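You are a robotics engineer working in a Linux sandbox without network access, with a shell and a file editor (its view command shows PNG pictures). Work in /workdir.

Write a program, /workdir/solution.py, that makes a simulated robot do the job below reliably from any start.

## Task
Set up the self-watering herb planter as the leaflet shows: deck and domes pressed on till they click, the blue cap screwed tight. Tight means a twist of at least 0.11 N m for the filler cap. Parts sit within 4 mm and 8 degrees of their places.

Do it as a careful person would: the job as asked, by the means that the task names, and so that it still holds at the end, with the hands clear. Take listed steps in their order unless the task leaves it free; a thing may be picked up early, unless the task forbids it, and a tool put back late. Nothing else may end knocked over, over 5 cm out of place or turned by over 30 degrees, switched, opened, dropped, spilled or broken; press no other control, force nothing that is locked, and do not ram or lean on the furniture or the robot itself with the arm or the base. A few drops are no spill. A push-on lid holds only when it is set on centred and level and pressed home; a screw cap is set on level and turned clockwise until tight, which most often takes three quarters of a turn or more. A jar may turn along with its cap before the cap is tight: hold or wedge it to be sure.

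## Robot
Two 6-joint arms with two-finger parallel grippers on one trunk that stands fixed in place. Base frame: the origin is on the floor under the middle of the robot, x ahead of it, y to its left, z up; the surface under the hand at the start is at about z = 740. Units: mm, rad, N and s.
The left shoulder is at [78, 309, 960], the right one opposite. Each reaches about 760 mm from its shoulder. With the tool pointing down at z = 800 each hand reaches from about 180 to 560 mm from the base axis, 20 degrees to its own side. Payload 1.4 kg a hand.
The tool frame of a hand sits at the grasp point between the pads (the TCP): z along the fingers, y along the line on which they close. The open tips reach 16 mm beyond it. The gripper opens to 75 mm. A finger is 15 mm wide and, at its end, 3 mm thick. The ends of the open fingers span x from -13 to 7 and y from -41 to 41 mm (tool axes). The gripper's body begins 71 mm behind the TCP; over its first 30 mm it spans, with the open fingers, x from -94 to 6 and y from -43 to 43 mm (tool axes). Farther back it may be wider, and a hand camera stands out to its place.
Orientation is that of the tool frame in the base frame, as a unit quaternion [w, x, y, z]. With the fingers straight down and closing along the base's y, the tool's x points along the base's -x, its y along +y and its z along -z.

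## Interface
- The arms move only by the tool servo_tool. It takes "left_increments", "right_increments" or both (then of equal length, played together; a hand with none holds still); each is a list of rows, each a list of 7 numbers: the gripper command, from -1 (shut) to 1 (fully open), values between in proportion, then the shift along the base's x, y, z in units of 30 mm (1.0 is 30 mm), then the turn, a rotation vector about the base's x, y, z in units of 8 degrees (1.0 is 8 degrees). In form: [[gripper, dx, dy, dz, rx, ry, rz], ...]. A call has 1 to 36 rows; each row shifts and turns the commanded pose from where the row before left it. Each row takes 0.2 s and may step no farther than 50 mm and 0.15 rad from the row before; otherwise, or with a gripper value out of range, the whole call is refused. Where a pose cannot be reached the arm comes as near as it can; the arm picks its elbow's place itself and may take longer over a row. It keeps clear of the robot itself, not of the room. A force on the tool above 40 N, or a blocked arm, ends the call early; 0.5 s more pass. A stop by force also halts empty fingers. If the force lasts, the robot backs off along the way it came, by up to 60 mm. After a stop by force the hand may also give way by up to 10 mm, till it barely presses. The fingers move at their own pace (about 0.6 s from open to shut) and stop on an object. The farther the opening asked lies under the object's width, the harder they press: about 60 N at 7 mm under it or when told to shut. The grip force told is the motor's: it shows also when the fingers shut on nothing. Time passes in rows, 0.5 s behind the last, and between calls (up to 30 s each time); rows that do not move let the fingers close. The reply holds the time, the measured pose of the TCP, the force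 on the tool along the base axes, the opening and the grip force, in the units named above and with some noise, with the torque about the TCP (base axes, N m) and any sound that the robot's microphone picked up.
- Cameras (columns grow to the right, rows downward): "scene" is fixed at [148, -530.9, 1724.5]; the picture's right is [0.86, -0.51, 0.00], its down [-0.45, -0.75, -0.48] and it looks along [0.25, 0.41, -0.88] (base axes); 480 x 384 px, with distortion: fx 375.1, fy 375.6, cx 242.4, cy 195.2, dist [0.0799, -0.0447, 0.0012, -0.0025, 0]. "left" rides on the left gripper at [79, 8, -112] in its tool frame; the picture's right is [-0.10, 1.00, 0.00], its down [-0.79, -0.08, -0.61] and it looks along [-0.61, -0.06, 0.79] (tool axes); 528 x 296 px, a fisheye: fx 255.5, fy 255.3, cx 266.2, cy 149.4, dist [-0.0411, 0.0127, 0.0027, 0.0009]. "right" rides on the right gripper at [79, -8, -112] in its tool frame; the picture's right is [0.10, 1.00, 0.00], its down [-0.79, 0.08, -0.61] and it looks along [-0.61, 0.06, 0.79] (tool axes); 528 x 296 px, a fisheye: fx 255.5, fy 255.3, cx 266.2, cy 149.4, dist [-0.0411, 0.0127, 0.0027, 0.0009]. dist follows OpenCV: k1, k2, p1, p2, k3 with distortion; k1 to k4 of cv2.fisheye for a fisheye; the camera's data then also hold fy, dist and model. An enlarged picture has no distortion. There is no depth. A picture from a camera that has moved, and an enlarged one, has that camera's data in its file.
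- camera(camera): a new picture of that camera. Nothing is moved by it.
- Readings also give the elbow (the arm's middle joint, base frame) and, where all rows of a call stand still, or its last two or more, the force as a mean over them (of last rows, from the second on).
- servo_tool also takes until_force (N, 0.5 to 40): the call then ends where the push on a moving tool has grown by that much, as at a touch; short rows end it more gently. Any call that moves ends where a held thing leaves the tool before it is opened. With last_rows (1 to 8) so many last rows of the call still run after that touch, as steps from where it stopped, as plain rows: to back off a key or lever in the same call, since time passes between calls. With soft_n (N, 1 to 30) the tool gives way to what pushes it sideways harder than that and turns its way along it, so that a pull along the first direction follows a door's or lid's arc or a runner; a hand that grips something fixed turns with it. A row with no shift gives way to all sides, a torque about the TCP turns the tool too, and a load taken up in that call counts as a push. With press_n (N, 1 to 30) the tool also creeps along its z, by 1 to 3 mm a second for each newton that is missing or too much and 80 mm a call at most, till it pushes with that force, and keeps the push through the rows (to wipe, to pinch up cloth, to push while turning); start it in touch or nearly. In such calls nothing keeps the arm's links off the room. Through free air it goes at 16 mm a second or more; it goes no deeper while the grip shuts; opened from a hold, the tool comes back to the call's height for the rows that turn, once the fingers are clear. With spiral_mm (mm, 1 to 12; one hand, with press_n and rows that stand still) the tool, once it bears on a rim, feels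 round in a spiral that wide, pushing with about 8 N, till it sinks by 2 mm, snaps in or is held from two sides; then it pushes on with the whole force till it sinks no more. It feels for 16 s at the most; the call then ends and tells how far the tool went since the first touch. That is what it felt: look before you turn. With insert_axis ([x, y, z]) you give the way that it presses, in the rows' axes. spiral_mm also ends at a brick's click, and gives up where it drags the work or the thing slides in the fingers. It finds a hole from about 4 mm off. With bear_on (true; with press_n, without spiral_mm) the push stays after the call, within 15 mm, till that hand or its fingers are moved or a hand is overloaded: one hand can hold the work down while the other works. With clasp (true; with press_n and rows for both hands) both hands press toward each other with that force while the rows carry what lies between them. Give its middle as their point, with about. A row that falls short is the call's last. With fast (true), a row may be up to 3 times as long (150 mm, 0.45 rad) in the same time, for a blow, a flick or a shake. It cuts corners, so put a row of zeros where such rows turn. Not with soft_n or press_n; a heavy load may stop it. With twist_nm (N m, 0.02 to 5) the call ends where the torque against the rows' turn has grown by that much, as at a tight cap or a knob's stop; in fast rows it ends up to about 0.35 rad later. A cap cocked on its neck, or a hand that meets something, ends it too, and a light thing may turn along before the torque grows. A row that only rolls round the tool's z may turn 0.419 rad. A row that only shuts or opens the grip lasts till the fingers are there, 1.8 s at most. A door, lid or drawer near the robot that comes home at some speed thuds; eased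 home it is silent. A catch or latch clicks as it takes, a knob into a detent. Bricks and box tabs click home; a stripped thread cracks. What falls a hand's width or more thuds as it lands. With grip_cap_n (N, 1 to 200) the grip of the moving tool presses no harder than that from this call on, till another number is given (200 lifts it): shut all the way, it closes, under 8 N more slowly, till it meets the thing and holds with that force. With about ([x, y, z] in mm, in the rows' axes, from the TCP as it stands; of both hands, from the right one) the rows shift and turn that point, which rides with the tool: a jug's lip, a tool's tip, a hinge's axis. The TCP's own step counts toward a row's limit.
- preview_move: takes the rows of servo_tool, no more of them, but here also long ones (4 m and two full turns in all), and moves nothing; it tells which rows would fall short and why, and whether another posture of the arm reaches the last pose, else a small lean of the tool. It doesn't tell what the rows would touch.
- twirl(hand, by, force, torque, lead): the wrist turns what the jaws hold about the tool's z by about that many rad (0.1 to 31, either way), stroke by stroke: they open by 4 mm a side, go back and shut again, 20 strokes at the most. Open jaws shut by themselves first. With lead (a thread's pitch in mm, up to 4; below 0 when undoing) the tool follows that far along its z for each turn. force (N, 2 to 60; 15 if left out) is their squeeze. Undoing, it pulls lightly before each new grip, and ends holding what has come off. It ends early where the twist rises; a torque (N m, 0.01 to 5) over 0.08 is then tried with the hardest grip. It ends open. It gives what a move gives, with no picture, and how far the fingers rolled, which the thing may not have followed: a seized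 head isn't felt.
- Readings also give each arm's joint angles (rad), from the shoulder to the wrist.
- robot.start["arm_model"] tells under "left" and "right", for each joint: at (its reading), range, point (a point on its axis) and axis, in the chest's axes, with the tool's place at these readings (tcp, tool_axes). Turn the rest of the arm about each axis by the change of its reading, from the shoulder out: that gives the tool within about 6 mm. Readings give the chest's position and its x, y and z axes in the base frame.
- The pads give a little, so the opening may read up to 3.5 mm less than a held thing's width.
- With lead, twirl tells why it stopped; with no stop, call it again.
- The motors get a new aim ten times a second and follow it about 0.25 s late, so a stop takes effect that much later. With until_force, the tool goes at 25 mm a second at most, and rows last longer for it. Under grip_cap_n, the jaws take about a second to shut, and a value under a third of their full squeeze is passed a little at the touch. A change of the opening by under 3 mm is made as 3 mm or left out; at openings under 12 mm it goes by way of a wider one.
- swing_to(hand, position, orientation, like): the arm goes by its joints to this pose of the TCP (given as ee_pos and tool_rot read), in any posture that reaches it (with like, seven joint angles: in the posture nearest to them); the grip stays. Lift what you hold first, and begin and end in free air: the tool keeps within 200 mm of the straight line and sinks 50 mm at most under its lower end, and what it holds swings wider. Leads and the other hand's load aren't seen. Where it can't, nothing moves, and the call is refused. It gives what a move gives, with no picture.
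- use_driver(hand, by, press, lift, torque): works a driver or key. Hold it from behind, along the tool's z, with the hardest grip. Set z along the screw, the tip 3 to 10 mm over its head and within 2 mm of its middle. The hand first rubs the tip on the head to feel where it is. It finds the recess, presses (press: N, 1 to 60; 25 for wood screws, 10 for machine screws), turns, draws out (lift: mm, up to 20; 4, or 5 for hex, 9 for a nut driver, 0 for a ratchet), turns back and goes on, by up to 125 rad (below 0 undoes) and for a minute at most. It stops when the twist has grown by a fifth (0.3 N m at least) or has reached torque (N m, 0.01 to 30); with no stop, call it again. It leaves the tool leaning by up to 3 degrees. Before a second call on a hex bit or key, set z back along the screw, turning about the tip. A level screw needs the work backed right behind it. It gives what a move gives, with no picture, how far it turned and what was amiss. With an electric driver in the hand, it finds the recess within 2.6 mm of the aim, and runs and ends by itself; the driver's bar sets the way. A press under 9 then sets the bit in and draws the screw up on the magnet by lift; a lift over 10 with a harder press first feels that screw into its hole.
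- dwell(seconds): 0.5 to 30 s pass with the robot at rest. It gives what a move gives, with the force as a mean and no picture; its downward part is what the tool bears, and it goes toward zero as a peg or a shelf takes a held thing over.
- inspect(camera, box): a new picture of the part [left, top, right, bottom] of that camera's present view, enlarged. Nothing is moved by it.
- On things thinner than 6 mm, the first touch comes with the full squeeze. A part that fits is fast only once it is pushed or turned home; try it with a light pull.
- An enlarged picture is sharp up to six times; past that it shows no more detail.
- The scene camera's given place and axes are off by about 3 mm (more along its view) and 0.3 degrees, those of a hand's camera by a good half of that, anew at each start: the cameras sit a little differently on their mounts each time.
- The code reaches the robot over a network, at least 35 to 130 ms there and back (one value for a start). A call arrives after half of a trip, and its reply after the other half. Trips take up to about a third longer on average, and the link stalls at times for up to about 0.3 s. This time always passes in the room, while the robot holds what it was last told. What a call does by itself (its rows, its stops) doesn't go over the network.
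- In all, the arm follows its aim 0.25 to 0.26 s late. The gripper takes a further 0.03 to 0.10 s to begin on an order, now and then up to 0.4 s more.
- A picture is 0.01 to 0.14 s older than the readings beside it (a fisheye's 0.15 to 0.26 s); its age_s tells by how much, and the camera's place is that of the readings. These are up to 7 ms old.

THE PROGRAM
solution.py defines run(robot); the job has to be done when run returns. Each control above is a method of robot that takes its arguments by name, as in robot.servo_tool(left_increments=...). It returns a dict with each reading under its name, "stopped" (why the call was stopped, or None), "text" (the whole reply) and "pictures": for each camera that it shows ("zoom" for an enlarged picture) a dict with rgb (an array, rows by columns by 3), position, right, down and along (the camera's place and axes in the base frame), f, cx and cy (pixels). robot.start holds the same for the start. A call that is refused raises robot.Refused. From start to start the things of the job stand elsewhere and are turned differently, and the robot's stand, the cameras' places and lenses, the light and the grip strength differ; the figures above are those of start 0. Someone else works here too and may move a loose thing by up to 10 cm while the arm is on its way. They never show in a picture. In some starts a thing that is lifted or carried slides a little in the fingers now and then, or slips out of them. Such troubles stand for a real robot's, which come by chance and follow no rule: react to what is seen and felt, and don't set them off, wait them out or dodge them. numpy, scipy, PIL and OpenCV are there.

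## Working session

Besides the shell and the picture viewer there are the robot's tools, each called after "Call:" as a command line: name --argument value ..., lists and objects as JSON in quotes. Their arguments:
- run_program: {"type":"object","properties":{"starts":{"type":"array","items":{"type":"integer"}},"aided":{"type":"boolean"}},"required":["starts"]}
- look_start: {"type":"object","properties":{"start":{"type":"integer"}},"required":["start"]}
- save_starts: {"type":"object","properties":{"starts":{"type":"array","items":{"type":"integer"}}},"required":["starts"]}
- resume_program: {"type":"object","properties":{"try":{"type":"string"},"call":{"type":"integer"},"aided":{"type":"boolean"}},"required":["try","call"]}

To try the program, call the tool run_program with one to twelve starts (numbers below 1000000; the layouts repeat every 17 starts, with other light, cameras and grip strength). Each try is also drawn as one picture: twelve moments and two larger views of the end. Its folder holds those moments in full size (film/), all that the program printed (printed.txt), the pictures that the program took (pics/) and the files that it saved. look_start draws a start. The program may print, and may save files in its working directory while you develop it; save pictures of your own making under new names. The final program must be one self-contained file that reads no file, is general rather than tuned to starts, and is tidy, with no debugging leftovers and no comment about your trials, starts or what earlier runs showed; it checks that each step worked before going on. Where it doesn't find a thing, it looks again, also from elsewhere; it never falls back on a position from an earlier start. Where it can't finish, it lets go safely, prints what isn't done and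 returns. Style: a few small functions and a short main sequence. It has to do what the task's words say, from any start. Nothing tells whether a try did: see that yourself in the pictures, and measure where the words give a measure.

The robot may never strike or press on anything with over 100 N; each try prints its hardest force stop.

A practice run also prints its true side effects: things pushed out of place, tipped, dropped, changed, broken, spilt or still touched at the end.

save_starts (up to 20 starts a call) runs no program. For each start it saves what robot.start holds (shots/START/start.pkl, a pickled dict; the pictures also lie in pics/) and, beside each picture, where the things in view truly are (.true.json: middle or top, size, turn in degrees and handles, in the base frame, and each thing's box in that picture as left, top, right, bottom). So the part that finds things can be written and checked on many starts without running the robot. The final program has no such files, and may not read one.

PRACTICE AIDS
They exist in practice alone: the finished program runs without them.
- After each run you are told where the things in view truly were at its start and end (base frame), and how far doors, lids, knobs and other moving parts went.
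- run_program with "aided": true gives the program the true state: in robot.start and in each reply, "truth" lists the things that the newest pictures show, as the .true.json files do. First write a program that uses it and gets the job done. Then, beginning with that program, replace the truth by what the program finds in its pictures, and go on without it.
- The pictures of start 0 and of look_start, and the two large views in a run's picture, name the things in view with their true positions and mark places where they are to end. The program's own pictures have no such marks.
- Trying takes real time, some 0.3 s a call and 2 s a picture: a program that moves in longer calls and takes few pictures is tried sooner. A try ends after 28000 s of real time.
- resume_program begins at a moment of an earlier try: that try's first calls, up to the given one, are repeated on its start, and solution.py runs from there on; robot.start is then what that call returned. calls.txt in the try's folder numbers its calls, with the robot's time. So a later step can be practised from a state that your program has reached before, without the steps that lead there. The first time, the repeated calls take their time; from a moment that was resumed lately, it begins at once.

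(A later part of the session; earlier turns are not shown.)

```bash
cd /workdir && cat src/f_parts.py src/g_plan.py
```

```text
CELL = 4.0
GRID = np.stack(np.meshgrid(np.arange(180, 880, CELL), np.arange(-560, 760, CELL), indexing="ij"), -1)
RACK_Z = 8.0
# What stands out of each part: from height, to height, least and greatest radius.
BULK = {"wick": (0, 40, 5, 5), "float": (0, 17, 9, 9), "cup": (0, 43, 19, 25), "pellet": (0, 47, 16, 16),
        "dome": (0, 43, 23, 24), "cap": (0, 17, 17, 18), **{name: (32, 52, 4, 18) for name in MARKERS}}
FLAT_BULK = (0, 9, 4, 21)


def at_height(places, height):
    return np.concatenate([places, (np.zeros(places.shape[:-1]) + TABLE + height)[..., None]], -1)


def lying_poses(kind, count):
    """A part on its side, turned in so many ways, with its bulk over the origin."""
    middle = 34 if kind in MARKERS else np.mean(BULK[kind][:2])
    lying = pose((0, middle, SHAPES[kind].points[:, 1].max()), turn([np.pi / 2, 0, 0]))
    return spin(2, np.arange(count) * 2 * np.pi / count) @ lying


def seen_at(view, image, points):
    """A mask's values at points in the room; nothing where they are out of sight."""
    local = apply(inv(view.camera), points)
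    pixels = project(view.lens, local)
    inside = (local[..., 2] > 10) & (pixels > 0).all(-1) & (pixels < view.size - 1).all(-1)
    return sample(image * view.clear, pixels) * inside


def table_top(views):
    """Which cells lie on the table."""
    wood = sum(seen_at(view, view.mask("wood"), at_height(GRID, 0)) for view in views) > 1.5
    _, labels, stats, _ = cv2.connectedComponentsWithStats(wood.astype(np.uint8))
    cells = np.argwhere(labels == 1 + stats[1:, cv2.CC_STAT_AREA].argmax())[:, ::-1].astype(np.int32)
    return cv2.fillConvexPoly(np.zeros(wood.shape, np.uint8), cv2.convexHull(cells), 1) > 0


def evidence(view, kind, bulk, floor=0.0):
    """For each cell of the table how much the view speaks for or against a part of that bulk on the floor there."""
    low, high, least, most = bulk
    middles, mask, wood = at_height(GRID, floor + (low + high) / 2), view.mask(kind), view.mask("wood")
    distance = norm(middles - view.camera[:3, 3], axis=-1)
    score = -seen_at(view, cv2.erode(wood, np.ones((5, 5))), middles)
    hit = seen_at(view, mask, middles) > 0.3
    away = (middles[hit] - view.camera[:3, 3]) * (1, 1, 0)
    away /= norm(away, axis=1)[:, None] + 1e-9
    ways = np.stack([away, -away, np.cross(away, UP), np.cross(UP, away)])
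    rises = np.array([1, -1, 0, 0])[:, None, None] * UP * (high - low) / 2
    inner = seen_at(view, mask, middles[hit] + 0.65 * (rises + least * ways)).mean(0)
    around = middles[hit] + 1.1 * rises + (most + 2 + 3 * distance[hit, None] / view.lens["f"]) * ways
    score[hit] = (inner * (1 - seen_at(view, mask, around).mean(0))) ** 2
    score[hit] *= 0.3 + 0.7 * seen_at(view, wood, around).max(0)
    return score * np.minimum(350 / distance, 1) ** 2


def peaks(score, apart, least=0.15):
    """The best cells of a score, each with its score, that lie apart."""
    score, found = cv2.GaussianBlur(score.astype(np.float32), (0, 0), 0.7), []
    while score.max() > least and len(found) < 8:
        place = GRID[np.unravel_index(score.argmax(), score.shape)]
        found.append((place, score.max()))
        score[norm(GRID - place, axis=-1) < apart] = 0
    return found


def find_leaflet(views):
    """The pose of the middle of the leaflet's lower edge; its y axis points to the back."""
    points = at_height(GRID, 4)
    white = sum(seen_at(view, view.mask("deck"), points) for view in views)
    wood = sum(seen_at(view, view.mask("wood"), points) for view in views)
    paper = ((white - 3 * wood) / (white + 3 * wood + 0.5)).astype(np.float32)
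    offsets = CELL * np.moveaxis(np.mgrid[-62:63, -62:63], 0, -1)
    found = []
    for yaw in rad(np.arange(-125, -54, 2.5)):
        x, y = np.moveaxis(offsets @ turn(UP * yaw)[:2, :2], -1, 0)
        pattern = 2.0 * ((np.abs(x) < 210) & (y > 0) & (y < 20)) - ((np.abs(x) < 235) & (np.abs(y) < 20))
        score = cv2.filter2D(paper, -1, pattern / np.abs(pattern).sum(), borderType=cv2.BORDER_CONSTANT)
        found.append((score.max(), yaw, *GRID[np.unravel_index(score.argmax(), score.shape)]))
    score, yaw, x, y = max(found)
    trace("leaflet", score)  # DEV
    return pose((x, y, TABLE), yaw=yaw)


def find_holder(views):
    """The pose of the wooden wick holder, going by its row of three holes."""
    points, yaws, score = at_height(GRID, 15), rad(np.arange(66, 115, 6)), 0
    cells = np.moveaxis(np.indices(GRID.shape[:2])[::-1], 0, -1)
    steps = np.arange(-2, 3)[:, None, None] * 23 / CELL * np.c_[np.sin(yaws), np.cos(yaws)]
    for view in views:
        light = seen_at(view, view.tones[..., 2], points)
        woody = cv2.blur(seen_at(view, view.mask("wood"), points), (7, 7)) > 0.45
        holes = np.minimum(cv2.morphologyEx(light, cv2.MORPH_BLACKHAT, np.ones((5, 5))), 0.8) * woody
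        row = sample(cv2.dilate(holes, np.ones((2, 2))), cells + steps[:, :, None, None])
        score += np.maximum(row[::2].min(0) - row[1::2].max(0), 0) ** 2
    k, *cell = np.unravel_index(score.argmax(), score.shape)
    trace("say", "holder", GRID[tuple(cell)], score.max())  # DEV
    return pose((*GRID[tuple(cell)], TABLE), yaw=yaws[k])


# ---------------------------------------------------------------- keeping clear

class Thing:
    """Something at a pose on another thing, in a hand (on an arm) or in the room (on nothing)."""

    def __init__(self, kind, local, on=None, mouth=0.0, fall=0.0):
        self.kind, self.local, self.on, self.mouth, self.fall = kind, local, on, mouth, fall
        self.fitted, self.grasp = False, None

    @property
    def place(self):
        return self.local if self.on is None else self.on.place @ self.local

    @place.setter
    def place(self, frame):
        self.local = frame if self.on is None else inv(self.on.place) @ frame

    @property
    def root(self):
        """The lowest of the things that this one rests on."""
        return self.on.root if isinstance(self.on, Thing) else self

    @property
    def lying(self):
        return self.place[2, 2] < 0.9

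    @property
    def aimed_at(self):
        """Where the fingers go for it; one that lies is aimed at higher, and the rest is felt."""
        return raised(self.place, 5.0 * self.lying)

    def hand_to(self, other):
        frame, self.on = self.place, other
        self.place = frame


def post(top, radius, x=0.0, y=0.0):
    return x, y, top, 0, 0, radius, 0


def crate(top, a, b, x=0.0, y=0.0, slope=0.0):
    return x, y, top, a, b, 0, slope


# Each thing as upright blocks that the hand has to keep off.
BLOCKS = {
    "room": [crate(0, 2000, 2000), crate(120, 166, 600), crate(600, 100, 80)],
    "leaflet": [crate(140, 212, 72, 0, 72, 1.88)],
    "holder": [crate(17, 76, 25)],
    "rack": [crate(RACK_Z, 45, 22), crate(RACK_Z + 14, 11, 8)],
    "trough": [crate(RIM, 150, 1.5, 0, 58.5), crate(RIM, 150, 1.5, 0, -58.5), crate(RIM, 1.5, 60, 148.5),
               crate(RIM, 1.5, 60, -148.5), crate(FLOOR, 150, 60), post(28, 14, *FLOAT_XY),
               *(post(20, 9.5, x, CUP_Y) for x in CUP_X)],
    "deck": [crate(DECK_TOP, 150, 60), crate(34, 35, 4, *FIN_XY), post(24, 13, *NECK_XY),
             *(crate(26, 10.4, 6.9, x, SLOT_Y) for x in CUP_X)],
    "wick": [post(40, 5)], "float": [post(17, 9), post(82, 3)], "cup": [post(31, 25), post(43, 20)],
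    "pellet": [post(47, 16)], "dome": [post(45, 24)], "cap": [post(17, 18)],
    **{name: [crate(44, 18, 2.5)] for name in MARKERS},
}


def blocks_of(things):
    rows = []
    for thing in things:
        frame, blocks = thing.place, BLOCKS[thing.kind]
        if thing.lying:
            frame = pose(frame[:3, 3], yaw=np.arctan2(frame[1, 2], frame[0, 2]))
            points = apply(inv(frame) @ thing.place, SHAPES[thing.kind].points)
            low, high = points.min(0), points.max(0)
            blocks = [crate(high[2], *(high - low)[:2] / 2, *(high + low)[:2] / 2)]
        rows += [(*apply(frame, block[:3]), yaw_of(frame), *block[3:]) for block in blocks]
    return np.array(rows, np.float32)


# The robot keeps its hands off its own body, going by its readings.
ROBOT = blocks_of([Thing("room", pose((0, 0, TABLE)))])[1:]


def clearances(points, blocks):
    """Distances from points to each block; below zero inside it."""
    def joined(p, q):
        return np.sqrt(np.maximum(p, 0) ** 2 + np.maximum(q, 0) ** 2) + np.minimum(np.maximum(p, q), 0)

    x, y, z, yaw, a, b, radius, slope = blocks.T
    dx, dy, dz = (points[..., k, None].astype(np.float32) - middle for k, middle in enumerate((x, y, z)))
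    along, across = dx * np.cos(yaw) + dy * np.sin(yaw), dy * np.cos(yaw) - dx * np.sin(yaw)
    side = joined(np.abs(along) - a, np.abs(across) - b) - radius
    return joined(side, (dz - slope * np.clip(across, -b, b)) / np.hypot(1, slope))


@cache
def hand_balls(opening):
    """The hand as balls (x, y, z, radius) in the tool's axes."""
    balls = [(86, -9, -121, 13), (86, 9, -121, 13), (55, 0, -130, 6), (25, 0, -135, 6)]
    balls += [(-44, 0, z, 40) for z in (-140, -190, -240)] + [(-85, 0, -175, 45)]
    balls += [(x, y, z, 6) for x in np.linspace(-88, 0, 6) for y in np.linspace(-44, 44, 6) for z in (-68, -100)
              if z > -70 or abs(y) > 40 or x in (0, -88)]
    heights, backs, thicknesses = np.array(FINGER[::-1]).T
    for z in np.linspace(16, -62, 11):
        back, thick = np.interp(z, heights, backs), np.interp(z, heights, thicknesses)
        section = [(x, thick) for x in np.linspace(back, 6.5, int(2.8 - back / 11))] + [(back, 0), (6.5, 0)]
        balls += [(x, side * (opening / 2 + y), z, 0) for x, y in section for side in (1, -1)]
    balls = np.array(balls, float)
    balls[:, 3] += 0.03 * norm(balls[:, :3] - (0, 0, 16), axis=1)
    return balls


def part_balls(kind, local=np.eye(4)):
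    points = SHAPES[kind].points[::len(SHAPES[kind].points) // 40 + 1]
    if kind == "deck":
        points = np.array([(x, y, 0) for x in np.linspace(-150, 150, 21) for y in np.linspace(-60, 60, 9)])
    return np.c_[apply(local, points), np.zeros(len(points))]


def room_for(frames, balls, blocks):
    """For each pose of a set of balls their least distance to each block that is near."""
    points = balls[:, :3] @ np.swapaxes(frames[..., :3, :3], -1, -2) + frames[..., None, :3, 3]
    reach = norm(balls[:, :3], axis=1).max() + 40
    near = clearances(frames[..., :3, 3].reshape(-1, 3), blocks).min(0) < reach
    return (clearances(points, blocks[near | (np.arange(len(blocks)) == 0)]) - balls[:, 3, None].astype(np.float32)).min(-2)


def way_to(arm, goal, balls, blocks):
    """Joint angles, and speeds for them, of a way to a pose that stays well clear of all blocks."""
    def legs(tool):
        rise = max(TABLE + 135 - apply(tool, balls[:, :3])[:, 2].min(), 0)
        outward = (tool[:3, 3] - arm.base[:3, 3]) * (1, 1, 0)
        shifts = [UP * height + outward / norm(outward) * reach for height in (0, rise / 2, rise, rise + 50)
                  for reach in (0, -40, 40, -80, -130, 90)]
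        found = [(norm(shift), arm.line(pose(shift) @ tool, start=tool)) for shift in shifts]
        return [(length, leg) for length, leg in found if np.isfinite(leg).all() and leg[-1, 2] > min(leg[0, 2], 0.9) - 0.01]

    start, last = arm.joints, arm.solve(goal)
    if np.isnan(last).any():
        raise OutOfReach(f"the {arm.side} arm does not reach")
    outs, ins = legs(arm.place) or [(0, start[None])], legs(goal)
    best = (-np.inf,)
    for _, out, back in sorted(((a + b, out, back) for a, out in outs for b, back in ins), key=lambda way: way[0])[:250]:
        middle = np.linspace(out[-1], back[-1], int(np.abs(out[-1] - back[-1]).max() / 0.07) + 2)
        path = np.vstack([start, out[1::2], middle, back[-2::-2], last])
        tools = arm.forward(path)
        room = room_for(tools, balls, blocks).min(-1)
        gone = np.r_[0, np.cumsum(norm(np.diff(tools[:, :3, 3], axis=0), axis=1))]
        wanted = np.minimum(np.minimum(room[0] + 0.2 * gone, room[-1] + 0.2 * (gone[-1] - gone)), 28)
        spare = min((room - 0.85 * wanted).min(), 0)
        best = max(best, (spare, path, np.clip(room * 1.2, 14, 40)), key=lambda way: way[0])
        if spare == 0:
            break
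    trace("way", best[0])  # DEV
    return best[1], best[2]


# ---------------------------------------------------------------- choosing grasps

LIFT = 18.0
TILTS = (-45, -30, -15, 0, 10, 20, 28, 35, 41, 47, 52, 57, 62)
SIDE_TILTS = (-110, -90, -70, -55, 75, 90, 110)
# Where the fingers may take a part: x, y, height of their tips, heading, and the part's width there.
HANDLES = {
    "wick": [(0, 0, 21, 0, 10), (0, 0, 29, 0, 10)], "float": [(0, 0, 56, 0, 6)], "cup": [(0, 0, 34.5, 0, 40)],
    "pellet": [(0, 0, 31, 0, 32), (0, 0, 38, 0, 32)], "dome": [(0, 0, 16, 0, 48), (0, 0, 26, 0, 48)],
    "cap": [(0, 0, 4.5, 0, 35), (0, 0, 8, 0, 35)], "button": [(0, 0, 0, 0, 0)],
    "deck": [(CUP_X[1], SLOT_Y, 15, 90, 20.8), (*FIN_XY, 16, -90, 70), (*FIN_XY, 16, 0, 8), (*FIN_XY, 16, 180, 8)],
    **{name: [(0, 0, 26, 90, 36)] for name in MARKERS},
}


class Grasp:
    """The pose of an arm's tool in the axes of the part that it takes."""

    def __init__(self, arm, kind, handle, tilt):
        x, y, height, heading, self.width = handle
        self.arm, slant = arm, np.sin(tilt)
        self.short = height > HANDLES[kind][0][2] + 3
        self.blind = kind == "deck" and heading % 180 == 0
        tips = tool_pose((x, y, height + (6.75 - 5 * abs(slant)) * abs(slant)), rad(heading), tilt)
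        self.hold = tips @ pose((0.5 - 5 * slant, 0, np.interp(abs(tilt), (1.1, 1.55), (-16, -11))))

    @property
    def tilt(self):
        return np.arctan2(-self.hold[2, 0], -self.hold[2, 2])

    def backed(self, tools, share=1.0):
        """Where the hand waits and looks before it goes to the tool poses; steeply above them where room is short."""
        back, up = (5, 35) if self.short else (40, 20)
        return raised(tools @ pose((0, 0, -back * share)), up * share)

    def strain(self, places, mouth, taking, blocks):
        """What speaks against the grasp with the part at each of the places: reach, slant, things in the way or in sight."""
        tools = places @ self.hold
        stages = np.array([raised(tools, mouth + LIFT), tools, *(self.backed(raised(tools, mouth), u) for u in (0.5, 1))])
        joints = self.arm.solve(stages)
        limits = np.minimum(joints - LOW, HIGH - joints).min(0)
        bend = joints[..., 2].min(0) - 0.24
        cost = 1.5 * (1 + tools[:, 2, 2]) + 4 * tools[:, 2, 1] ** 2 + 0.3 * self.short
        cost += 2 * np.maximum(1.05 - bend, 0) ** 2 + 50 * np.maximum(0.6 - bend, 0) ** 2
        cost += 15 * (np.maximum(0.22 - limits, 0) ** 2).sum(1) + joints[1, :, 4:] ** 2 @ (0.2, 0.03)
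        fine = (bend > 0.3) & (limits > 0.04).all(1) & (tools[:, 2, 2] < -0.3)
        if fine.any():
            balls = hand_balls(min(self.width + (20 if taking else 8), OPEN))
            room = room_for(stages[1:, fine], balls, blocks).min(0)
            cost[fine] += (np.maximum(1 - room / 14, 0) ** 2).sum(1) + 4 * np.maximum(2 - room, 0).sum(1)
            as_read = self.arm.as_read(joints[1, fine] - self.arm.offsets)
            cost[fine] += 2 * np.maximum(1 - room_for(as_read, balls[:2], ROBOT).min(1), 0)
            if taking and not mouth:
                sights = np.linspace((stages[1::2, fine] @ self.arm.mount)[..., :3, 3], tools[fine, :3, 3], 16)
                cost[fine] += (0.25, 1) @ np.clip(5 - clearances(sights, blocks).min((0, 3)), 0, 12)
        return np.where(fine, cost, np.inf)


def all_grasps(arms, kind, tilts=TILTS):
    return [Grasp(arm, kind, handle, rad(tilt)) for arm in arms for handle in HANDLES[kind] for tilt in tilts]


def spins(kind):
    """The turns about its own axis that make no difference to a part."""
    return spin(2, rad(np.arange(0, 360, 360 if kind == "deck" else 180 if kind in MARKERS else 10)))


def best_turns(grasps, spot, blocks, taking):
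    """For each grasp the least strain at a spot, and the turn of the part that has it."""
    turns = spins(spot.kind)
    costs = np.array([grasp.strain(spot.aimed_at @ turns, spot.mouth, taking, blocks) for grasp in grasps])
    return costs.min(1), turns[costs.argmin(1)]


def cheapest_start(costs, goals):
    """The cost of the cheapest series of moves from the first spot to one of the next few, and where it goes first.

    Costs holds the strain of each grasp at each spot."""
    moves = (costs[:, None] + costs).min(2) + 1.0
    to_go = np.full(len(costs), np.inf)
    to_go[1:goals + 1] = 0
    for _ in range(3):
        to_go[1:] = np.minimum(to_go, (moves + to_go).min(1))[1:]
    return (moves[0] + to_go).min(), (moves[0] + to_go).argmin()


def next_move(arms, thing, goals, rests, blocks, shun, whim):
    """The first of the cheapest series of moves that brings a part to one of the goals, by way of rests if need be.

    Gives the grasp and the spot to go to; both the part's and the spot's axes are turned to suit the grasp.
    Shun is what speaks against going on with the grasp that holds the part now. Whim gives each of so many
    grasps a cost of its own, so that one that failed is not tried over and over."""
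    grasps = all_grasps(arms, thing.kind, TILTS + SIDE_TILTS * bool(thing.lying and not thing.grasp))
    if thing.grasp:
        thing.grasp.hold = inv(thing.local)
        grasps.insert(0, thing.grasp)
        options = [(np.r_[0, np.full(len(grasps) - 1, np.inf)], [np.eye(4)])]
    else:
        costs, turns = best_turns(grasps, thing, blocks, True)
        options = [(costs + whim(len(grasps)), turns)]
    steepest = 0.6 if thing.kind in ("wick", "float", "cup") else 0.85
    unfit = np.array([np.inf if grasp.blind else 100 * max(grasp.tilt - steepest, 0) ** 2 for grasp in grasps])
    unfit[0] += shun
    for goal in goals:
        costs, turns = best_turns(grasps, goal, blocks, False)
        options.append((costs + unfit * bool(goal.mouth), turns))
    least = options[0][0].min() + min(option[0].min() for option in options[1:])
    spots, upright = [thing, *goals], [rest for rest in rests if not rest.lying]
    for more, enough in (([], least + 2.2), (upright, 11), ([rest for rest in rests if rest.lying], 0)):
        spots += more
        options += [best_turns(grasps, spot, blocks, True) for spot in more]
        cost, k = cheapest_start(np.array([option[0] for option in options]), len(goals))
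        if cost <= enough:
            break
    trace("plan", thing.kind, cost, k)  # DEV
    if cost > 40:
        raise Trouble(f"there is no way to bring the {thing.kind} to its place")
    chosen = (options[0][0] + options[k][0]).argmin()
    for n in (0, k):
        spots[n].local = spots[n].local @ options[n][1][chosen]
    return grasps[chosen], spots[k]
```

```bash
cd /workdir && cat src/h_bench.py; cat dev/trace.py
```

```text
# ---------------------------------------------------------------- the bench

COUNTS = {"wick": 3, "float": 1, "cup": 3, "pellet": 3, "dome": 3, "cap": 1, **dict.fromkeys(MARKERS, 1)}
# Places to look from and to wait at, as Arm.around takes them.
LOOKOUTS = ((30, 240, 990, 0, -5), (35, 340, 980, 0, 10), (35, 440, 900, 0, 0), (28, 510, 910, 45, 25),
            (48, 510, 915, -45, 30), (40, 430, 900, -15, 42), (60, 430, 920, -65, 5), (10, 420, 900, 60, 10),
            (5, 500, 930, -45, 25), (-5, 490, 920, 0, 22), (-25, 490, 930, 15, 20), (-35, 400, 930, 0, 10),
            (-5, 330, 930, 0, 0), (-10, 230, 980, 0, -5), (-45, 260, 980, 0, -5))
PARKED = (-35, 310, 990, 0, 12)
# How far a thing may lie from where it is thought to be: shifts and turns.
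LOOSELY, ROUGHLY, NEARLY = (12, 12, 12, 0.2, 0.2, 0.2), (15, 15, 6, 0.03, 0.03, 0.2), (4, 4, 3, 0.015, 0.015, 0.05)


class Bench:
    """The arms and all that is known of the table."""

    def __init__(self, robot):
        self.robot, self.sounds = robot, []
        self.arms = [Arm(robot, side, self.sounds) for side in HANDS]
        self.things, self.table = [Thing("room", pose((0, 0, TABLE)))], None
        self.trough = self.deck = self.wood = self.active = self.deck_home = None
        self.chance = np.random.default_rng(0)

    def loose(self, kind):
        return [thing for thing in self.things if thing.kind == kind and not thing.fitted]

    def fitted(self, kind):
        return [thing for thing in self.things if thing.kind == kind and thing.fitted]

    def blocks(self, *but):
        return blocks_of([thing for thing in self.things if not thing.grasp and thing not in but])

    def balls(self, arm):
        return np.vstack([hand_balls(round(max(arm.opening, arm.opening_asked)))]
                         + [part_balls(thing.kind, thing.local) for thing in self.things if thing.on is arm])

    def shape_of(self, thing):
        return "planter" if thing is self.trough and self.deck.on is thing else thing.kind

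    def travel(self, arm, goal):
        """Takes a hand through free air to a pose; the other one first gets out of the way."""
        if self.active not in (arm, None):
            self.park(self.active)
        self.active = arm
        arm.relax()
        for _ in range(3):
            if arm.follow(*way_to(arm, goal, self.balls(arm), self.blocks())):
                return
        raise OutOfReach(f"the {arm.side} arm was stopped on its way")

    def park(self, arm):
        self.travel(arm, arm.around(*PARKED))
        self.active = None

    def look(self, arm, at=None):
        """A picture from a hand's camera, enlarged around some points if any are given."""
        if at is None:
            view = View(self.robot.camera(camera=arm.side)["pictures"][arm.side], self.wood)
            self.wood = view.wood
        else:
            pixels = project(arm.lens, apply(inv(arm.camera), at))
            half = np.clip(np.ptp(pixels, axis=0).max() / 2 + 14, 45, 140)
            size = np.array(arm.lens["rgb"].shape[1::-1])
            middle = np.clip((pixels.min(0) + pixels.max(0)) / 2, half, size - half)
            box = np.r_[middle - half, middle + half].round().astype(int).tolist()
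            view = View(self.robot.inspect(camera=arm.side, box=box)["pictures"]["zoom"], self.wood, True)
        view.camera, view.hiders = arm.camera, own_fingers(arm.mount, arm.opening)
        return view

    def look_at(self, arm, thing, *more):
        """A picture that is enlarged around a part and some more points, unless the part is large."""
        shape = SHAPES[thing.kind]
        return self.look(arm, np.vstack([apply(thing.place, shape.points), *more]) if shape.radius < 100 else None)

    def look_round(self, scatter, near=None):
        """Yields arms with their views of the table from many places, never twice from quite the same."""
        if near is not None:
            yield self.active, self.look(self.active)
        for arm in sorted(self.arms, key=lambda arm: arm is not self.active):
            arm.opening_asked = OPEN * (not arm.holding)
            goals = [arm.around(*(lookout + scatter * self.chance.uniform((-8, -25, 0, -15, -5), (8, 0, 40, 15, 8))))
                     for lookout in LOOKOUTS]
            if near is not None:
                goals.sort(key=lambda goal: norm(apply(goal, (-40, 0, 150)) - near))
            for goal in goals:
                if np.isfinite(arm.solve(goal)).all() and room_for(goal[None], self.balls(arm), self.blocks()).min() > 18:
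                    self.travel(arm, goal)
                    yield arm, self.look(arm)

    def hiders(self, view, thing):
        """The solids that may cover a thing in a view, with their poses in the camera's axes."""
        name = self.shape_of(thing)
        return view.hiders + [
            (solid, inv(view.camera) @ other.place) for other in self.things
            if other.kind in SHAPES and other is not thing and not (name == "planter" and other is self.deck)
            and norm(other.place[:3, 3] - thing.place[:3, 3]) < SHAPES[other.kind].radius + SHAPES[name].radius + 110
            for solid in SHAPES[other.kind].covers]

    def shown(self, view, thing, place):
        """The share of a part's outline at a place that other things leave to be seen."""
        free, whole = (len(edge_points(view, SHAPES[thing.kind], inv(view.camera) @ place, hiders, 2.0)[0])
                       for hiders in (self.hiders(view, thing), view.hiders * bool(thing.grasp)))
        return free / max(whole, 1)

    def sight(self, views, thing, doubt, span=10.0, slide=0.0, least=0.5, guesses=(), allowed=lambda place: True):
        """Corrects a thing's pose by pictures from one place, also starting from guesses; tells whether it was there."""
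        camera, name, hiders = views[0].camera, self.shape_of(thing), self.hiders(views[0], thing)
        if thing.lying:
            doubt = np.repeat([max(doubt[:3]), max(doubt[3:])], 3)
        seen, share, _ = best_fit(views, SHAPES[name], inv(camera) @ [thing.place, *guesses], doubt, hiders, span, slide,
                                  lambda placed: allowed(camera @ placed))
        trace("sighted", views, name, inv(camera) @ thing.place, seen, share, hiders, doubt, span, slide)  # DEV
        if share > least:
            thing.place = camera @ seen
        return share > least

    def survey(self):
        """Finds all that is on the table, and on the way learns how far the arms' readings are off."""
        looks, places = [], {}
        for arm in self.arms:
            self.park(arm)
        for attempt in range(3):
            for arm, view in self.look_round(attempt):
                looks.append((arm, arm.reading - arm.slack, view))
                trace("view", arm.side, arm.reading, arm.slack, arm.seen_mount, view.lens)  # DEV
            for arm in self.arms:
                arm.seen_mount = find_mount([view for by, _, view in looks if by is arm], arm.seen_mount)
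            places = find_oblongs(self.arms, looks)
            for arm, joints, view in looks:
                view.camera = arm.forward(joints + arm.offsets) @ arm.mount
            shift = np.mean([arm.forward(joints + arm.offsets) - arm.as_read(joints) for arm, joints, _ in looks], axis=0)
            self.things[0].place = pose((*shift[:2, 3], TABLE))
            if len(places) == 2 and (self.take_stock([view for _, _, view in looks], places) or attempt):
                return
        raise Trouble("trough or deck is nowhere to be seen")

    def take_stock(self, views, places):
        """Lists the things that the views show; tells whether all parts are among them."""
        self.trough, self.deck = Thing("trough", places["trough"]), Thing("deck", places["deck"])
        self.deck_home, self.table = places["deck"], table_top(views)
        self.things[1:] = [self.trough, self.deck, Thing("leaflet", find_leaflet(views))]
        room = clearances(at_height(GRID, 1), self.blocks(self.things[0])).min(-1) * self.table
        self.things.append(Thing("holder", find_holder(views)))
        found = [(score, kind, place) for kind, bulk in BULK.items() for place, score in peaks(
            sum(evidence(view, kind, bulk) for view in views) * (room > max(bulk[2] - 3, 3)), 2 * bulk[3] + 8)]
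        for score, kind, place in sorted(found, key=lambda item: -item[0]):
            taken = any(norm(thing.place[:2, 3] - place) < BULK[thing.kind][2] + BULK[kind][2]
                        for thing in self.things if thing.kind in BULK)
            if not taken and len(self.loose(kind)) < COUNTS[kind]:
                self.things.append(Thing(kind, pose((*place, TABLE))))
                trace("stock", kind, place, score)  # DEV
        markers = [thing for thing in self.things if thing.kind in MARKERS]
        row = min([(0, -1)] + [a.place[:2, 3] - b.place[:2, 3] for a in markers for b in markers], key=lambda way: way[1])
        for marker in markers:
            marker.place, marker.mouth = pose(marker.place[:3, 3] + UP * RACK_Z, yaw=np.arctan2(row[1], row[0])), 14.0
            self.things.append(Thing("rack", pose(-RACK_Z * UP), marker))
        return all(len(self.loose(kind)) == count for kind, count in COUNTS.items())

    def floor(self, places):
        """How high above the table a part would lie at places."""
        floors = np.zeros(places.shape[:-1])
        for thing, top in ((self.trough, FLOOR), (self.deck, DECK_TOP)):
            inside = (np.abs(apply(inv(thing.place), at_height(places, 0))[..., :2]) < (150, 60)).all(-1)
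            floors = np.where(inside, thing.place[2, 3] + top - TABLE, floors)
        return floors

    def find(self, thing, near=None):
        """Looks for a thing that is not where it was thought to be: from here, then from all round."""
        trace("say", "find", thing.kind, thing.place[:3, 3])  # DEV
        for arm, view in self.look_round(1, thing.place[:3, 3] if near is None else near):
            if self.discover_oblong(view, thing) if thing.kind in OBLONGS else self.discover(arm, view, thing):
                trace("say", "found", thing.kind, thing.place[:3, 3], np.degrees(lean(thing.place, np.eye(4))))  # DEV
                return
        raise Trouble(f"the {thing.kind} is nowhere to be seen")

    def discover_oblong(self, view, thing):
        found = sight_oblong(view, view.camera, view.hiders, self.shape_of(thing), thing.place)
        if found:
            place = view.camera @ found[0]
            thing.place = place if place[:3, 0] @ thing.place[:3, 0] > 0 else place @ HALF_TURN
        return found

    def discover(self, arm, view, thing):
        """Looks closely at a part's last place and at likely spots of a view; tells whether it stands or lies at one."""
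        def could_be_at(place):
            points = apply(place, SHAPES[kind].points)
            resting = abs(points[:, 2].min() - TABLE - self.floor(points.mean(0)[:2])) < 8
            steady = abs(place[2, 2]) < 0.3 or place[2, 2] > 0.99 and kind not in MARKERS
            stayed = norm((place - last)[:3, 3]) < 12 + thing.mouth and place[2, 2] > 0.95
            return (all(norm(others - place[:3, 3], axis=1) > 12)
                    and (stayed or resting and steady and self.shown(view, thing, place) > 0.5))

        kind, floors, last = thing.kind, self.floor(GRID), thing.place
        others = np.reshape([other.place[:3, 3] for other in self.things if other.kind == kind and other is not thing], (-1, 3))
        score = evidence(view, kind, FLAT_BULK if kind in MARKERS else BULK[kind], floors)
        if kind == "wick":
            score = np.maximum(score, evidence(view, kind, FLAT_BULK, floors))
        for other in others:
            score[norm(GRID - other[:2], axis=-1) < BULK[kind][3] + 10] = 0
        spots = [pose(at_height(place, self.floor(place))) for place, _ in peaks(score * self.table, 25, 0.06)[:3]]
        tries = [(thing.local, thing.on, thing.mouth, [])] + [(at, None, 0.0, at @ lying_poses(kind, 24)) for at in spots]
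        for thing.local, thing.on, thing.mouth, guesses in tries:
            points = np.vstack([apply(guess, SHAPES[kind].points) for guess in (thing.place, *guesses)])
            if (view.shows(apply(inv(view.camera), points)).mean() > 0.9
                    and self.sight([self.look(arm, points)], thing, LOOSELY, 6, 14, 0.7, guesses, could_be_at)):
                return True
        thing.local, thing.on, thing.mouth, _ = tries[0]
        return False
import pickle, time as _t
np.set_printoptions(precision=1,suppress=True,linewidth=220)
TR=[]; PICS=[]; LOG=[]
def keep(f,x):
    with open(f,'ab') as h: pickle.dump(x,h)
def plog(*a): LOG.append(' '.join(map(str,a)))
def trace(tag,*a):
    if tag=='sent':
        arm=a[0]; x=[l for l in arm.reply['text'].split('\n') if not l.startswith(('left_','right_','chest','time','right joints','left joints','stops so far'))]
        if x: plog('   >',arm.side,' | '.join(x)[:260],*(['M',np.array(arm.reply[arm.side+'_moment'])*100] if 'twist' in arm.reply['text'] else []))
        TR.append((tag,arm.side,arm.reply['time'],arm.reading.copy(),arm.reply.get('truth')))
    elif tag=='relax':
        if not a[1]: plog('   > swing refused')
        elif a[0].reply['stopped']: plog('   > swing',a[0].reply['stopped'])
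    elif tag=='follow':
        arm,path,way,free=a; TR.append((tag,arm.side,path,way,free,arm.joints,arm.bias.copy(),arm.friction.copy()))
    elif tag=='sighted':
        views,kind,guess,seen,share,hiders,doubt,span,slide=a
        names={id(so):(k,i) for k,sh in SHAPES.items() for i,so in enumerate(sh.covers)}; names.update({id(so):('f',i) for i,so in enumerate(FINGER_PIECES+[PALM])})
        for v in views:
            if not hasattr(v,'n'): v.n=len(PICS); PICS.append(0); keep('pics.pkl',(dict(v.lens,rgb=cv2.imencode('.png',v.lens['rgb'])[1]),v.wood,v.camera))
        TR.append((tag,[v.n for v in views],kind,guess,seen,share,[(names[id(so)],f) for so,f in hiders],doubt,span,slide))
        plog(f'      ~{views[0].n} {kind} {share:.2f}',gap(np.eye(4),inv(guess)@seen)*(1,1,1,57,57,57))
    elif tag=='view': keep('views.pkl',a)
    else: TR.append((tag,*a))
    if tag=='way' and a[0]<-1: plog('   way',round(float(a[0]),1))
    if tag=='stock': plog('   stock',a[0],a[1],round(float(a[2]),1))
    if tag=='behind' and a[2]>a[1]+1: plog('   stock behind',a[0],'%.1f %.1f'%a[1:])
    if tag=='say': plog(*[np.round(x,2) if isinstance(x,(float,np.floating)) else x for x in a])
class Counting:
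    def __init__(s,r,n=0): s.r=r; s.n=n; s.start=r.start; s.Refused=r.Refused; s.t=r.start['time']
    def __getattr__(s,k):
        f=getattr(s.r,k)
        def g(**a):
            s.n+=1; x=f(**a); s.t=x.get('time',s.t); return x
        return g
def resumed(robot,bench,to_do):
    n=0
    if 'STATE' in globals():
        import base64,zlib; st=pickle.loads(zlib.decompress(base64.b64decode(STATE))); n=st['n']; to_do=[k for k in STEPS if k in st['to_do'] or k not in st['all']]; bench=unfreeze(st,bench)
    if 'STOP' in globals(): to_do=to_do[:to_do.index(STOP)+1]
    bench.robot=Counting(robot,n)
    for a in bench.arms: a.robot=bench.robot
    return bench,to_do
def unfreeze(st,bench):
    for a,d in zip(bench.arms,st['arms']): a.__dict__.update(d)
    T=[Thing(d['kind'],d['local']) for d in st['things']]; A=T+bench.arms
    for t,d in zip(T,st['things']): t.__dict__.update(d); t.on=None if d['on'] is None else A[d['on']]
    bench.things=T; bench.__dict__.update(st['plain'])
    for k,i in st['refs'].items(): setattr(bench,k,A[i])
    return bench
def snap(bench,to_do):
    A=bench.things+bench.arms; ix=lambda o:None if o is None else [i for i,x in enumerate(A) if x is o][0]
    st=dict(n=bench.robot.n,to_do=list(STEPS)[list(STEPS).index(to_do[0]):],all=list(STEPS),arms=[{k:v for k,v in a.__dict__.items() if k not in('robot','lens','reply','sounds')} for a in bench.arms],things=[dict(t.__dict__,grasp=None,on=ix(t.on)) for t in bench.things],
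        refs={k:ix(v) for k,v in bench.__dict__.items() if isinstance(v,(Thing,Arm))},plain={k:v for k,v in bench.__dict__.items() if isinstance(v,(np.ndarray,float,int))})
    pickle.dump(st,open(f"snap_{to_do[0].split()[0]}.pkl",'wb')); plog('#####',to_do[0],'call',bench.robot.n,'t',round(bench.robot.t),'cpu',round(_t.process_time())); dump(False)
def dump(all=True):
    open('log.txt','w').write('\n'.join(LOG)+'\n')
    if all: dump_()
def dump_(): pickle.dump(TR,open('trace.pkl','wb'))

def tell(word,spot,thing):
    arm=thing.on if isinstance(thing.on,Arm) else None; o=offset(spot,thing); R=spot.place[:3,:3]
    if thing.kind=='deck' or thing.kind in MARKERS: R=R@turn(UP*np.pi/2)
    trace('say','  '+word,R.T@o,np.degrees(lean(spot.place,thing.place)))
def guarded(step,bench):
    try: step(bench)
    except Trouble as t:
        print('TROUBLE',step.__name__,t); plog('TROUBLE',step.__name__,t)
        if step.__name__ in('survey','set_deck') or any(t.grasp for t in bench.things): raise
    except Exception:
        import traceback; plog('CRASH',traceback.format_exc()); dump(); raise
_run=globals().get('run')
def run(robot):
    if 'STATE' in globals():
        robot.start=dict(robot.start,pictures={h:robot.camera(camera=h)['pictures'][h] for h in HANDS})
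    _run(robot)
```

```bash
cd /workdir && cat src/i_handle.py
```

```text
# ---------------------------------------------------------------- taking and putting

SQUEEZE = {"deck": 200, "cup": 40, **dict.fromkeys(MARKERS, 50)}
DECK_WEIGHT = 1.6
# How far above its seat a part that is caught loosely at first begins to fit closely.
SNUG = {"deck": 7.0, "dome": 12.0}
# Where a part may be seen when it is in: how far beyond its seat (small ones look farther off), beside that, and above.
SEATED = {"deck": (0, 3.8, 4.6), "cap": (1.5, 4.5, 2.8), **dict.fromkeys(MARKERS, (2, 4.5, 5.5))}
HELD, SLID, SWUNG = (0.7, 0.7, 1.5, 0.02, 0.02, 0.015), (2, 2, 9, 0.01, 0.01, 0.015), (5, 5, 9, 0.15, 0.15, 0.05)
# Where to aim, try by try: outward and sideways from the middle of a hole.
AIMS = np.array([(0.7, 0), (-0.8, 0), (2.2, 0), (0.7, -2), (0.7, 2)])
# The wrist gives way outward, so parts that would wedge at the far edge are set on the near one.
SHORT_OF = {"deck": 2.2, "cup": 2.0, **dict.fromkeys(MARKERS, 1.8)}


def spot_part(bench, arm, thing):
    """Finds a part that should be before the hand; tells whether it is where it was thought to be."""
    view = bench.look(arm)
    if thing.on is not None:
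        bench.sight([view], thing.root, ROUGHLY, 14, 30)
    expected = thing.place
    if (bench.sight([view], thing, ROUGHLY, 12, 35)
            and bench.sight([bench.look_at(arm, thing)], thing, NEARLY, 6, 12, 0.6)):
        trace("say", "spot", thing.kind, gap(expected, thing.place) * (1, 1, 1, 57, 57, 57))  # DEV
        return norm(gap(expected, thing.place)[:3]) < 20 and lean(expected, thing.place) < 0.2
    thing.place = expected
    bench.find(thing)
    return False


def approach(bench, thing, grasp):
    """Brings the open fingers to a part; tells whether it was where it was thought to be."""
    arm = grasp.arm
    arm.opening_asked = min(grasp.width + 20, OPEN)
    bench.travel(arm, grasp.backed(raised(thing.aimed_at @ grasp.hold, thing.mouth)))
    if not spot_part(bench, arm, thing):
        return False
    arm.glide(grasp.backed(thing.aimed_at @ grasp.hold, 0.35), thing.aimed_at @ grasp.hold)
    return True


def close_on(bench, thing, grasp, force):
    """Brings the open fingers round a part that is just before them and shuts them; tells whether they hold it."""
    arm = grasp.arm
    for attempt in range(3):
        bench.sight([bench.look_at(arm, thing)], thing, NEARLY, 6, 12)
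        goal = thing.aimed_at @ grasp.hold
        miss = (inv(arm.place) @ goal)[:3, 3]
        trace("say", "  at", attempt, miss)  # DEV
        if abs(miss[2]) < 2.7 and norm(miss[:2]) < 5 or attempt == 2:
            break
        arm.glide(grasp.backed(goal, 0.25), goal, speed=8)
    if abs(miss[2]) > 6 or norm(miss[:2]) > 8:
        return False
    if thing.lying:
        arm.dip(arm.place, thing.place @ grasp.hold, 1.5)
    elif norm(miss[:2]) > 1.2:
        arm.trim(arm.place, goal, arm.place[:3, 2])
    arm.grip(0, force)
    trace("say", "  grip", arm.opening, arm.reply[arm.side + "_gripper_force"], (inv(arm.place) @ goal)[:3, 3])  # DEV
    return -4.5 < arm.opening - grasp.width < 2


def take(bench, thing, grasp):
    """Picks up a part; tells whether that worked."""
    arm = grasp.arm
    if not approach(bench, thing, grasp):
        return False
    if not close_on(bench, thing, grasp, SQUEEZE.get(thing.kind, 20)):
        let_go(grasp)
        return False
    for other in bench.things:
        if other.on is thing:
            other.hand_to(thing.on)
    thing.hand_to(arm)
    thing.local[1, 3] -= (thing.local @ grasp.hold)[1, 3]
    thing.grasp, arm.holding, arm.burden = grasp, True, DECK_WEIGHT * (thing is bench.deck)
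    arm.glide(raised(arm.place, thing.mouth + LIFT), free=False)
    return True


def let_go(grasp):
    """Opens the fingers and backs off."""
    arm = grasp.arm
    arm.holding, arm.burden = False, 0.0
    arm.relax()
    if arm.opening_asked < grasp.width:
        arm.grip(max(arm.opening, grasp.width) + 9)
    with suppress(OutOfReach):
        arm.glide(grasp.backed(arm.place, 0.3), grasp.backed(arm.place))


def check_hold(bench, thing, views):
    """Corrects the pose of a held part by the simplest account that suits the pictures: it is as it was, slid or swung."""
    if bench.shown(views[0], thing, thing.place) < 0.45:
        return
    swung = [thing.on.place @ turned_about(10 * UP, (0, angle, 0)) @ thing.local for angle in (-0.6, -0.3, 0.3, 0.6)]
    for account in ((HELD, 4, 0, 0.7), (SLID, 10, 25, 0.7), (SWUNG, 12, 25, 0.8), (HELD, 4, 0, 0.56), (SWUNG, 12, 25, 0.62, swung)):
        if bench.sight(views, thing, *account):
            return
    trace("say", "  held not seen")  # DEV


def see_both(bench, thing, spot, first=False):
    """Looks at the held part and at what it is to go onto; tells whether the latter was seen."""
    arm = thing.on
    wide = bench.look(arm)
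    close = [] if thing.kind == "deck" else [bench.look_at(arm, thing, raised(spot.place, spot.mouth)[:3, 3])]
    check_hold(bench, thing, close or [wide])
    if spot.on is None:
        return True
    if first:
        spot.root.place = levelled(spot.root.place, TABLE)
        bench.sight([wide], spot.root, ROUGHLY, 14, 35)
    seen = bench.sight([wide] + close, spot.root, NEARLY, 6)
    if spot.on is not spot.root and not first:
        bench.sight(close, spot.on, (1.5, 1.5, 1, 0.01, 0.01, 0.01), 3)
    return seen


def offset(spot, thing):
    """Where a thing is from a spot, in the room's axes."""
    return thing.place[:3, 3] - spot.place[:3, 3]


def over(spot, thing, height):
    """The tool's pose that has the held thing so high over a spot."""
    return raised(spot.place, height) @ inv(thing.local)


def slip_in(bench, thing, spot, attempt):
    """One try at putting the held part into or onto what takes it; tells whether it got to its seat."""
    arm, snug, is_deck = thing.on, min(SNUG.get(thing.kind, 99), spot.mouth), thing is bench.deck
    height, radius = spot.mouth if offset(spot, thing)[2] > snug + 8 else snug, 120 if is_deck else 18
    arm.glide(over(spot, thing, height + 12), over(spot, thing, height + 6), speed=9)
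    see_both(bench, thing, spot)
    tell("over", spot, thing)  # DEV
    if height > snug:
        arm.trim(thing.place, spot.place, UP, radius)
        arm.glide(over(spot, thing, snug + 5), speed=5, free=False)
        see_both(bench, thing, spot)
        tell("near", spot, thing)  # DEV
    outward, aim = np.cross(arm.place[:3, 1], UP), AIMS[attempt] - (SHORT_OF.get(thing.kind, 0), 0)
    target = pose(outward * aim[0] + np.cross(UP, outward) * aim[1]) @ spot.place
    arm.dip(thing.place, raised(target, snug), 8.5, radius)
    tell("in", spot, thing)  # DEV
    if offset(spot, thing)[2] > snug - 4:
        arm.rub(thing.place, raised(target, offset(spot, thing)[2] - 5.5), 0.025 * is_deck)
        tell("rub", spot, thing)  # DEV
    if snug > 8 and offset(spot, thing)[2] < snug - 4:
        arm.glide(raised(arm.place, -1 - max(offset(spot, thing)[2], 0)), speed=5, push=2.0)
        tell("down", spot, thing)  # DEV
    if thing.kind in ("deck", "dome", "cap", *MARKERS):
        arm.relax()
        see_both(bench, thing, spot)
        tell("seen", spot, thing)  # DEV
    beyond, beside, above = SEATED.get(thing.kind, (0, 5.0, 5.5))
    miss = offset(spot, thing) - beyond * outward
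    return norm(miss[:2]) < beside + 0.6 * attempt and miss[2] < above


def stands_on(bench, arm, thing, seat):
    """Looks whether a part that was let go is on its seat; if not, finds where it is instead."""
    if seat.on is not None:
        bench.sight([bench.look(arm)], seat.root, NEARLY, 6)
    view = bench.look_at(arm, thing)
    if not any(bench.sight([view], thing, *wide, 0.65) for wide in ((NEARLY, 6, 12), (SWUNG, 14, 40))):
        tell("unseen", seat, thing)  # DEV
        bench.find(thing)
        return False
    tell("left", seat, thing)  # DEV
    sight, miss = seat.place[:3, 3] - view.camera[:3, 3], offset(seat, thing)
    if norm(np.cross(miss, sight)) > 5 * norm(sight) or norm(miss) > 7.5 or lean(seat.place, thing.place) > 0.13:
        return False
    thing.local = seat.local
    return True


def come_over(bench, thing, spot):
    """Carries the held part to above a spot; tells whether both are still as they were thought to be."""
    grasp, expected = thing.grasp, spot.place
    bench.travel(grasp.arm, grasp.backed(over(spot, thing, spot.mouth), 0.8))
    if not see_both(bench, thing, spot, True):
        bench.find(spot.root)
        return False
    slid = gap(inv(grasp.hold), thing.local)
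    trace("say", "  held", slid * (1, 1, 1, 57, 57, 57))  # DEV
    return norm(slid[:3]) < 7 and norm(slid[3:]) < 0.13 and norm(gap(expected, spot.place)[:3]) < 30


def lower(bench, thing, spot):
    """Sets the held part down on a spot, or into it; tells whether it got there."""
    if spot.mouth:
        return any(slip_in(bench, thing, spot, attempt) for attempt in range(len(AIMS)))
    thing.on.glide(over(spot, thing, 14), over(spot, thing, 4), speed=9)
    thing.on.dip(thing.place, spot.place, 3)
    tell("down", spot, thing)  # DEV
    return True


def release(thing, spot):
    """Lets go of a part that should be at a spot; gives the seat that it should sink to."""
    grasp, seat = thing.grasp, Thing(thing.kind, raised(spot.local, -spot.fall), spot.on)
    thing.grasp, thing.on, thing.local, thing.mouth = None, spot.on, seat.local, spot.mouth
    let_go(grasp)
    return seat


def bring(bench, thing, goals):
    """Brings a part to one of the goals, setting it down on the way where one grasp will not do."""
    shun = 0.0
    for attempt in range(12):
        if bench.robot.t > 2300 and not thing.grasp: raise Trouble("late")  # DEV
        grasp, spot = next_move(bench.arms, thing, goals, rests_for(bench, thing, goals[0]), bench.blocks(thing), shun,
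                                partial(bench.chance.uniform, 0, max(attempt - 1, 0)))
        trace("say", "==", thing.kind, thing.place[:3, 3], grasp.arm.side, round(np.degrees(grasp.tilt)), grasp.width, "to", spot.place[:3, 3], TR[-1][2])  # DEV
        shun = 0.0
        try:
            if (thing.grasp or take(bench, thing, grasp)) and come_over(bench, thing, spot):
                if not lower(bench, thing, spot):
                    shun = 10.0
                    grasp.arm.glide(over(spot, thing, spot.mouth + 12), free=False)
                elif stands_on(bench, grasp.arm, thing, release(thing, spot)) and spot in goals:
                    return
        except Dropped:
            trace("say", "DROPPED", thing.place[:3, 3])  # DEV
            fell = thing.place
            release(thing, Thing(thing.kind, fell, None, 22.0) if thing is bench.deck else spot)
            bench.find(thing, fell[:3, 3])
        except OutOfReach:
            trace("say", "REACH")  # DEV
            shun = 3.0 * bool(thing.grasp)
    raise Trouble(f"the {thing.kind} would not go to its place")


def table_spots(bench, thing, near, count):
    """Free places for a part on the table, the nearest to a point first."""
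    inner = cv2.erode(bench.table.astype(np.uint8), np.ones((19, 19))) > 0
    points = at_height(GRID[::13, ::13][inner[::13, ::13]], 1)
    points = points[clearances(points, bench.blocks(thing, bench.things[0])).min(1) > SHAPES[thing.kind].radius + 28]
    return [pose(point - UP) for point in points[np.argsort(norm(points - near, axis=1))[:count]]]


def rests_for(bench, thing, goal):
    """Where a part may be set down for a new grasp."""
    kind, between = thing.kind, (thing.place[:3, 3] + goal.place[:3, 3]) * (0.4, 0.5, 0.5)
    if kind == "deck":
        spots = [Thing(kind, pose((x, y, 0)) @ bench.deck_home @ pose(yaw=rad(angle + end)))
                 for x in (0, 25, 55) for y in (0, 40) for angle in (-24, -12, 0, 12, 24) for end in (0, 180)]
    elif kind in MARKERS:
        spots = [Thing(kind, pose((x, SLOT_Y, TOP)), bench.trough, 14.0) for x in CUP_X]
    else:
        spots = [Thing(kind, place) for place in table_spots(bench, thing, between, 20)]
    if kind in ("wick", "float") and not bench.deck.fitted:
        spots += [Thing(kind, pose((x, y, DECK_TOP)), bench.deck)
                  for x, y in ((-65, -22), (5, -22), (75, -15), (78, 30), (-65, 38), (-133, 30), (-133, -25))]
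    if kind != "deck" and (thing.lying or thing.grasp):
        spots += [Thing(kind, place @ side) for place in table_spots(bench, thing, between, 12)[::3]
                  for side in lying_poses(kind, 12)]
    blocks = bench.blocks(thing)
    return [spot for spot in spots if room_for(raised(spot.place, spot.mouth + 9)[None], part_balls(kind), blocks).min() > 7]


# ---------------------------------------------------------------- pressing and screwing

SLANT = 0.18
# The cap's pitch, a twist well over what makes it tight, and a squeeze at which the fingers slip at about that twist.
PITCH, TIGHT, CAP_SQUEEZE = 3.0, 0.2, 12


def snapped(bench):
    return bench.sounds[-1:] == ["snap"]


def press(bench, thing, rise, forces):
    """Pushes with the shut fingers on the top of a part of the planter, ever harder; tells whether it clicked.

    The push leans outward, which is easier on the arm; it aims at the part's underside, which lies rise lower."""
    button = Thing("button", pose(apply(inv(bench.trough.place) @ thing.place, (0, 0, rise + 6))), bench.trough)
    grasps = all_grasps(bench.arms, "button")
    costs, turns = best_turns(grasps, button, bench.blocks(), False)
    k = (costs + [3 * abs(grasp.tilt - 0.25) for grasp in grasps]).argmin()
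    grasp, arm, button.local = grasps[k], grasps[k].arm, button.local @ turns[k] @ pose((-0.7 * SLANT * rise, 0, 0))
    trace("say", "== press", button.local[:3, 3], arm.side, round(np.degrees(grasp.tilt)), costs[k])  # DEV
    for force in forces:
        arm.opening_asked = 0
        bench.travel(arm, grasp.backed(button.place @ grasp.hold, 0.6))
        if not bench.sight([bench.look(arm)], bench.trough, ROUGHLY, 14, 35):
            bench.find(bench.trough)
            continue
        arm.glide(button.place @ grasp.hold, speed=9)
        arm.dip(arm.place @ inv(grasp.hold), raised(button.place, -6), 4)
        trace("say", "  touch", (inv(button.place) @ arm.place @ inv(grasp.hold))[:3, 3])  # DEV
        arm.bear(force * (SLANT * button.place[:3, 0] - UP))
        trace("say", "  bear", force, (inv(button.place) @ arm.place @ inv(grasp.hold))[:3, 3])  # DEV
        arm.glide(grasp.backed(arm.place, 0.6), free=False)
        if snapped(bench):
            break
    return snapped(bench)


def widest_sweep(bench, cap):
    """The grasp that turns the cap farthest with ease, the cap's turn to begin at, and how far it goes."""
    options, turns, blocks = [], spins("cap"), bench.blocks(cap)
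    for grasp in all_grasps(bench.arms, "cap"):
        costs = grasp.strain(cap.place @ turns, 0, True, blocks)
        for steps in (4, 6, 8, 10):
            worst = np.max([np.roll(costs, k) for k in range(steps + 1)], axis=0)
            options.append((worst.min() + 10 / steps, len(options), grasp, turns[worst.argmin()], rad(10 * steps)))
    trace("say", "== screw", cap.place[:3, 3], min(options)[2].arm.side, round(np.degrees(min(options)[2].tilt)), f"{min(options)[0]:.1f}/{np.degrees(min(options)[4]):.0f}/{min(options)[2].short}")  # DEV
    return min(options)[2:]


def stroke(cap, grasp, sweep):
    """Turns the gripped cap clockwise and brings the open fingers back; gives how far they went."""
    arm, begin, held = grasp.arm, levelled(cap.place, cap.place[2, 3]), inv(cap.place) @ grasp.arm.place
    held[:3, :3] = grasp.hold[:3, :3]
    path = arm.solve(begin @ spin(2, -np.linspace(0, sweep, 21)[1:]) @ held)
    path, arm.burden = np.vstack([arm.joints, path[np.isfinite(path).all(1)]]), -2.0
    free = arm.follow(path, 23.0, free=False, twist_nm=TIGHT)
    turned = -gap(begin @ held, arm.place)[5]
    twist = STIFFNESS[5] * (path[-1] - arm.joints)[5] if free else np.inf  # DEV
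    trace("say", "  stroke", round(np.degrees(turned)), twist, cap.local[2, 3] - TOP, np.degrees(lean(cap.place, np.eye(4))), np.degrees(yaw_of(cap.root.place)), arm.reply[arm.side + "_moment"][2])  # DEV
    arm.burden = 0.0
    arm.relax()
    arm.grip(grasp.width + 20)
    arm.glide(*(begin @ spin(2, -np.linspace(turned, 0, 8)) @ grasp.hold), speed=35)
    return turned if free else sweep


def stalled(angles, heights):
    """Whether the cap is down and has all but ceased to sink over the last turn of the fingers."""
    last = np.array(angles) >= angles[-1] - 7.3
    if last.all() or np.median(heights[-3:]) > 3.2:
        return False
    return -theilslopes(np.array(heights)[last], np.array(angles)[last])[0] * 2 * np.pi < 0.4 * PITCH


def tighten(bench, cap):
    """Turns the cap stroke by stroke till it stalls and the fingers slip on it; tells whether it came to that."""
    grasp, start, sweep = widest_sweep(bench, cap)
    cap.local, angles, heights = cap.local @ start, [0.0], []
    there, tight = approach(bench, cap, grasp), False
    while there and not tight and len(angles) * sweep < 11 * np.pi and close_on(bench, cap, grasp, CAP_SQUEEZE):
        heights.append(cap.local[2, 3] - TOP)
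        tight = stalled(angles, heights)
        angles.append(angles[-1] + stroke(cap, grasp, sweep))
        bench.sight([bench.look(grasp.arm)], bench.trough, ROUGHLY, 8)
    let_go(grasp)
    return tight
```

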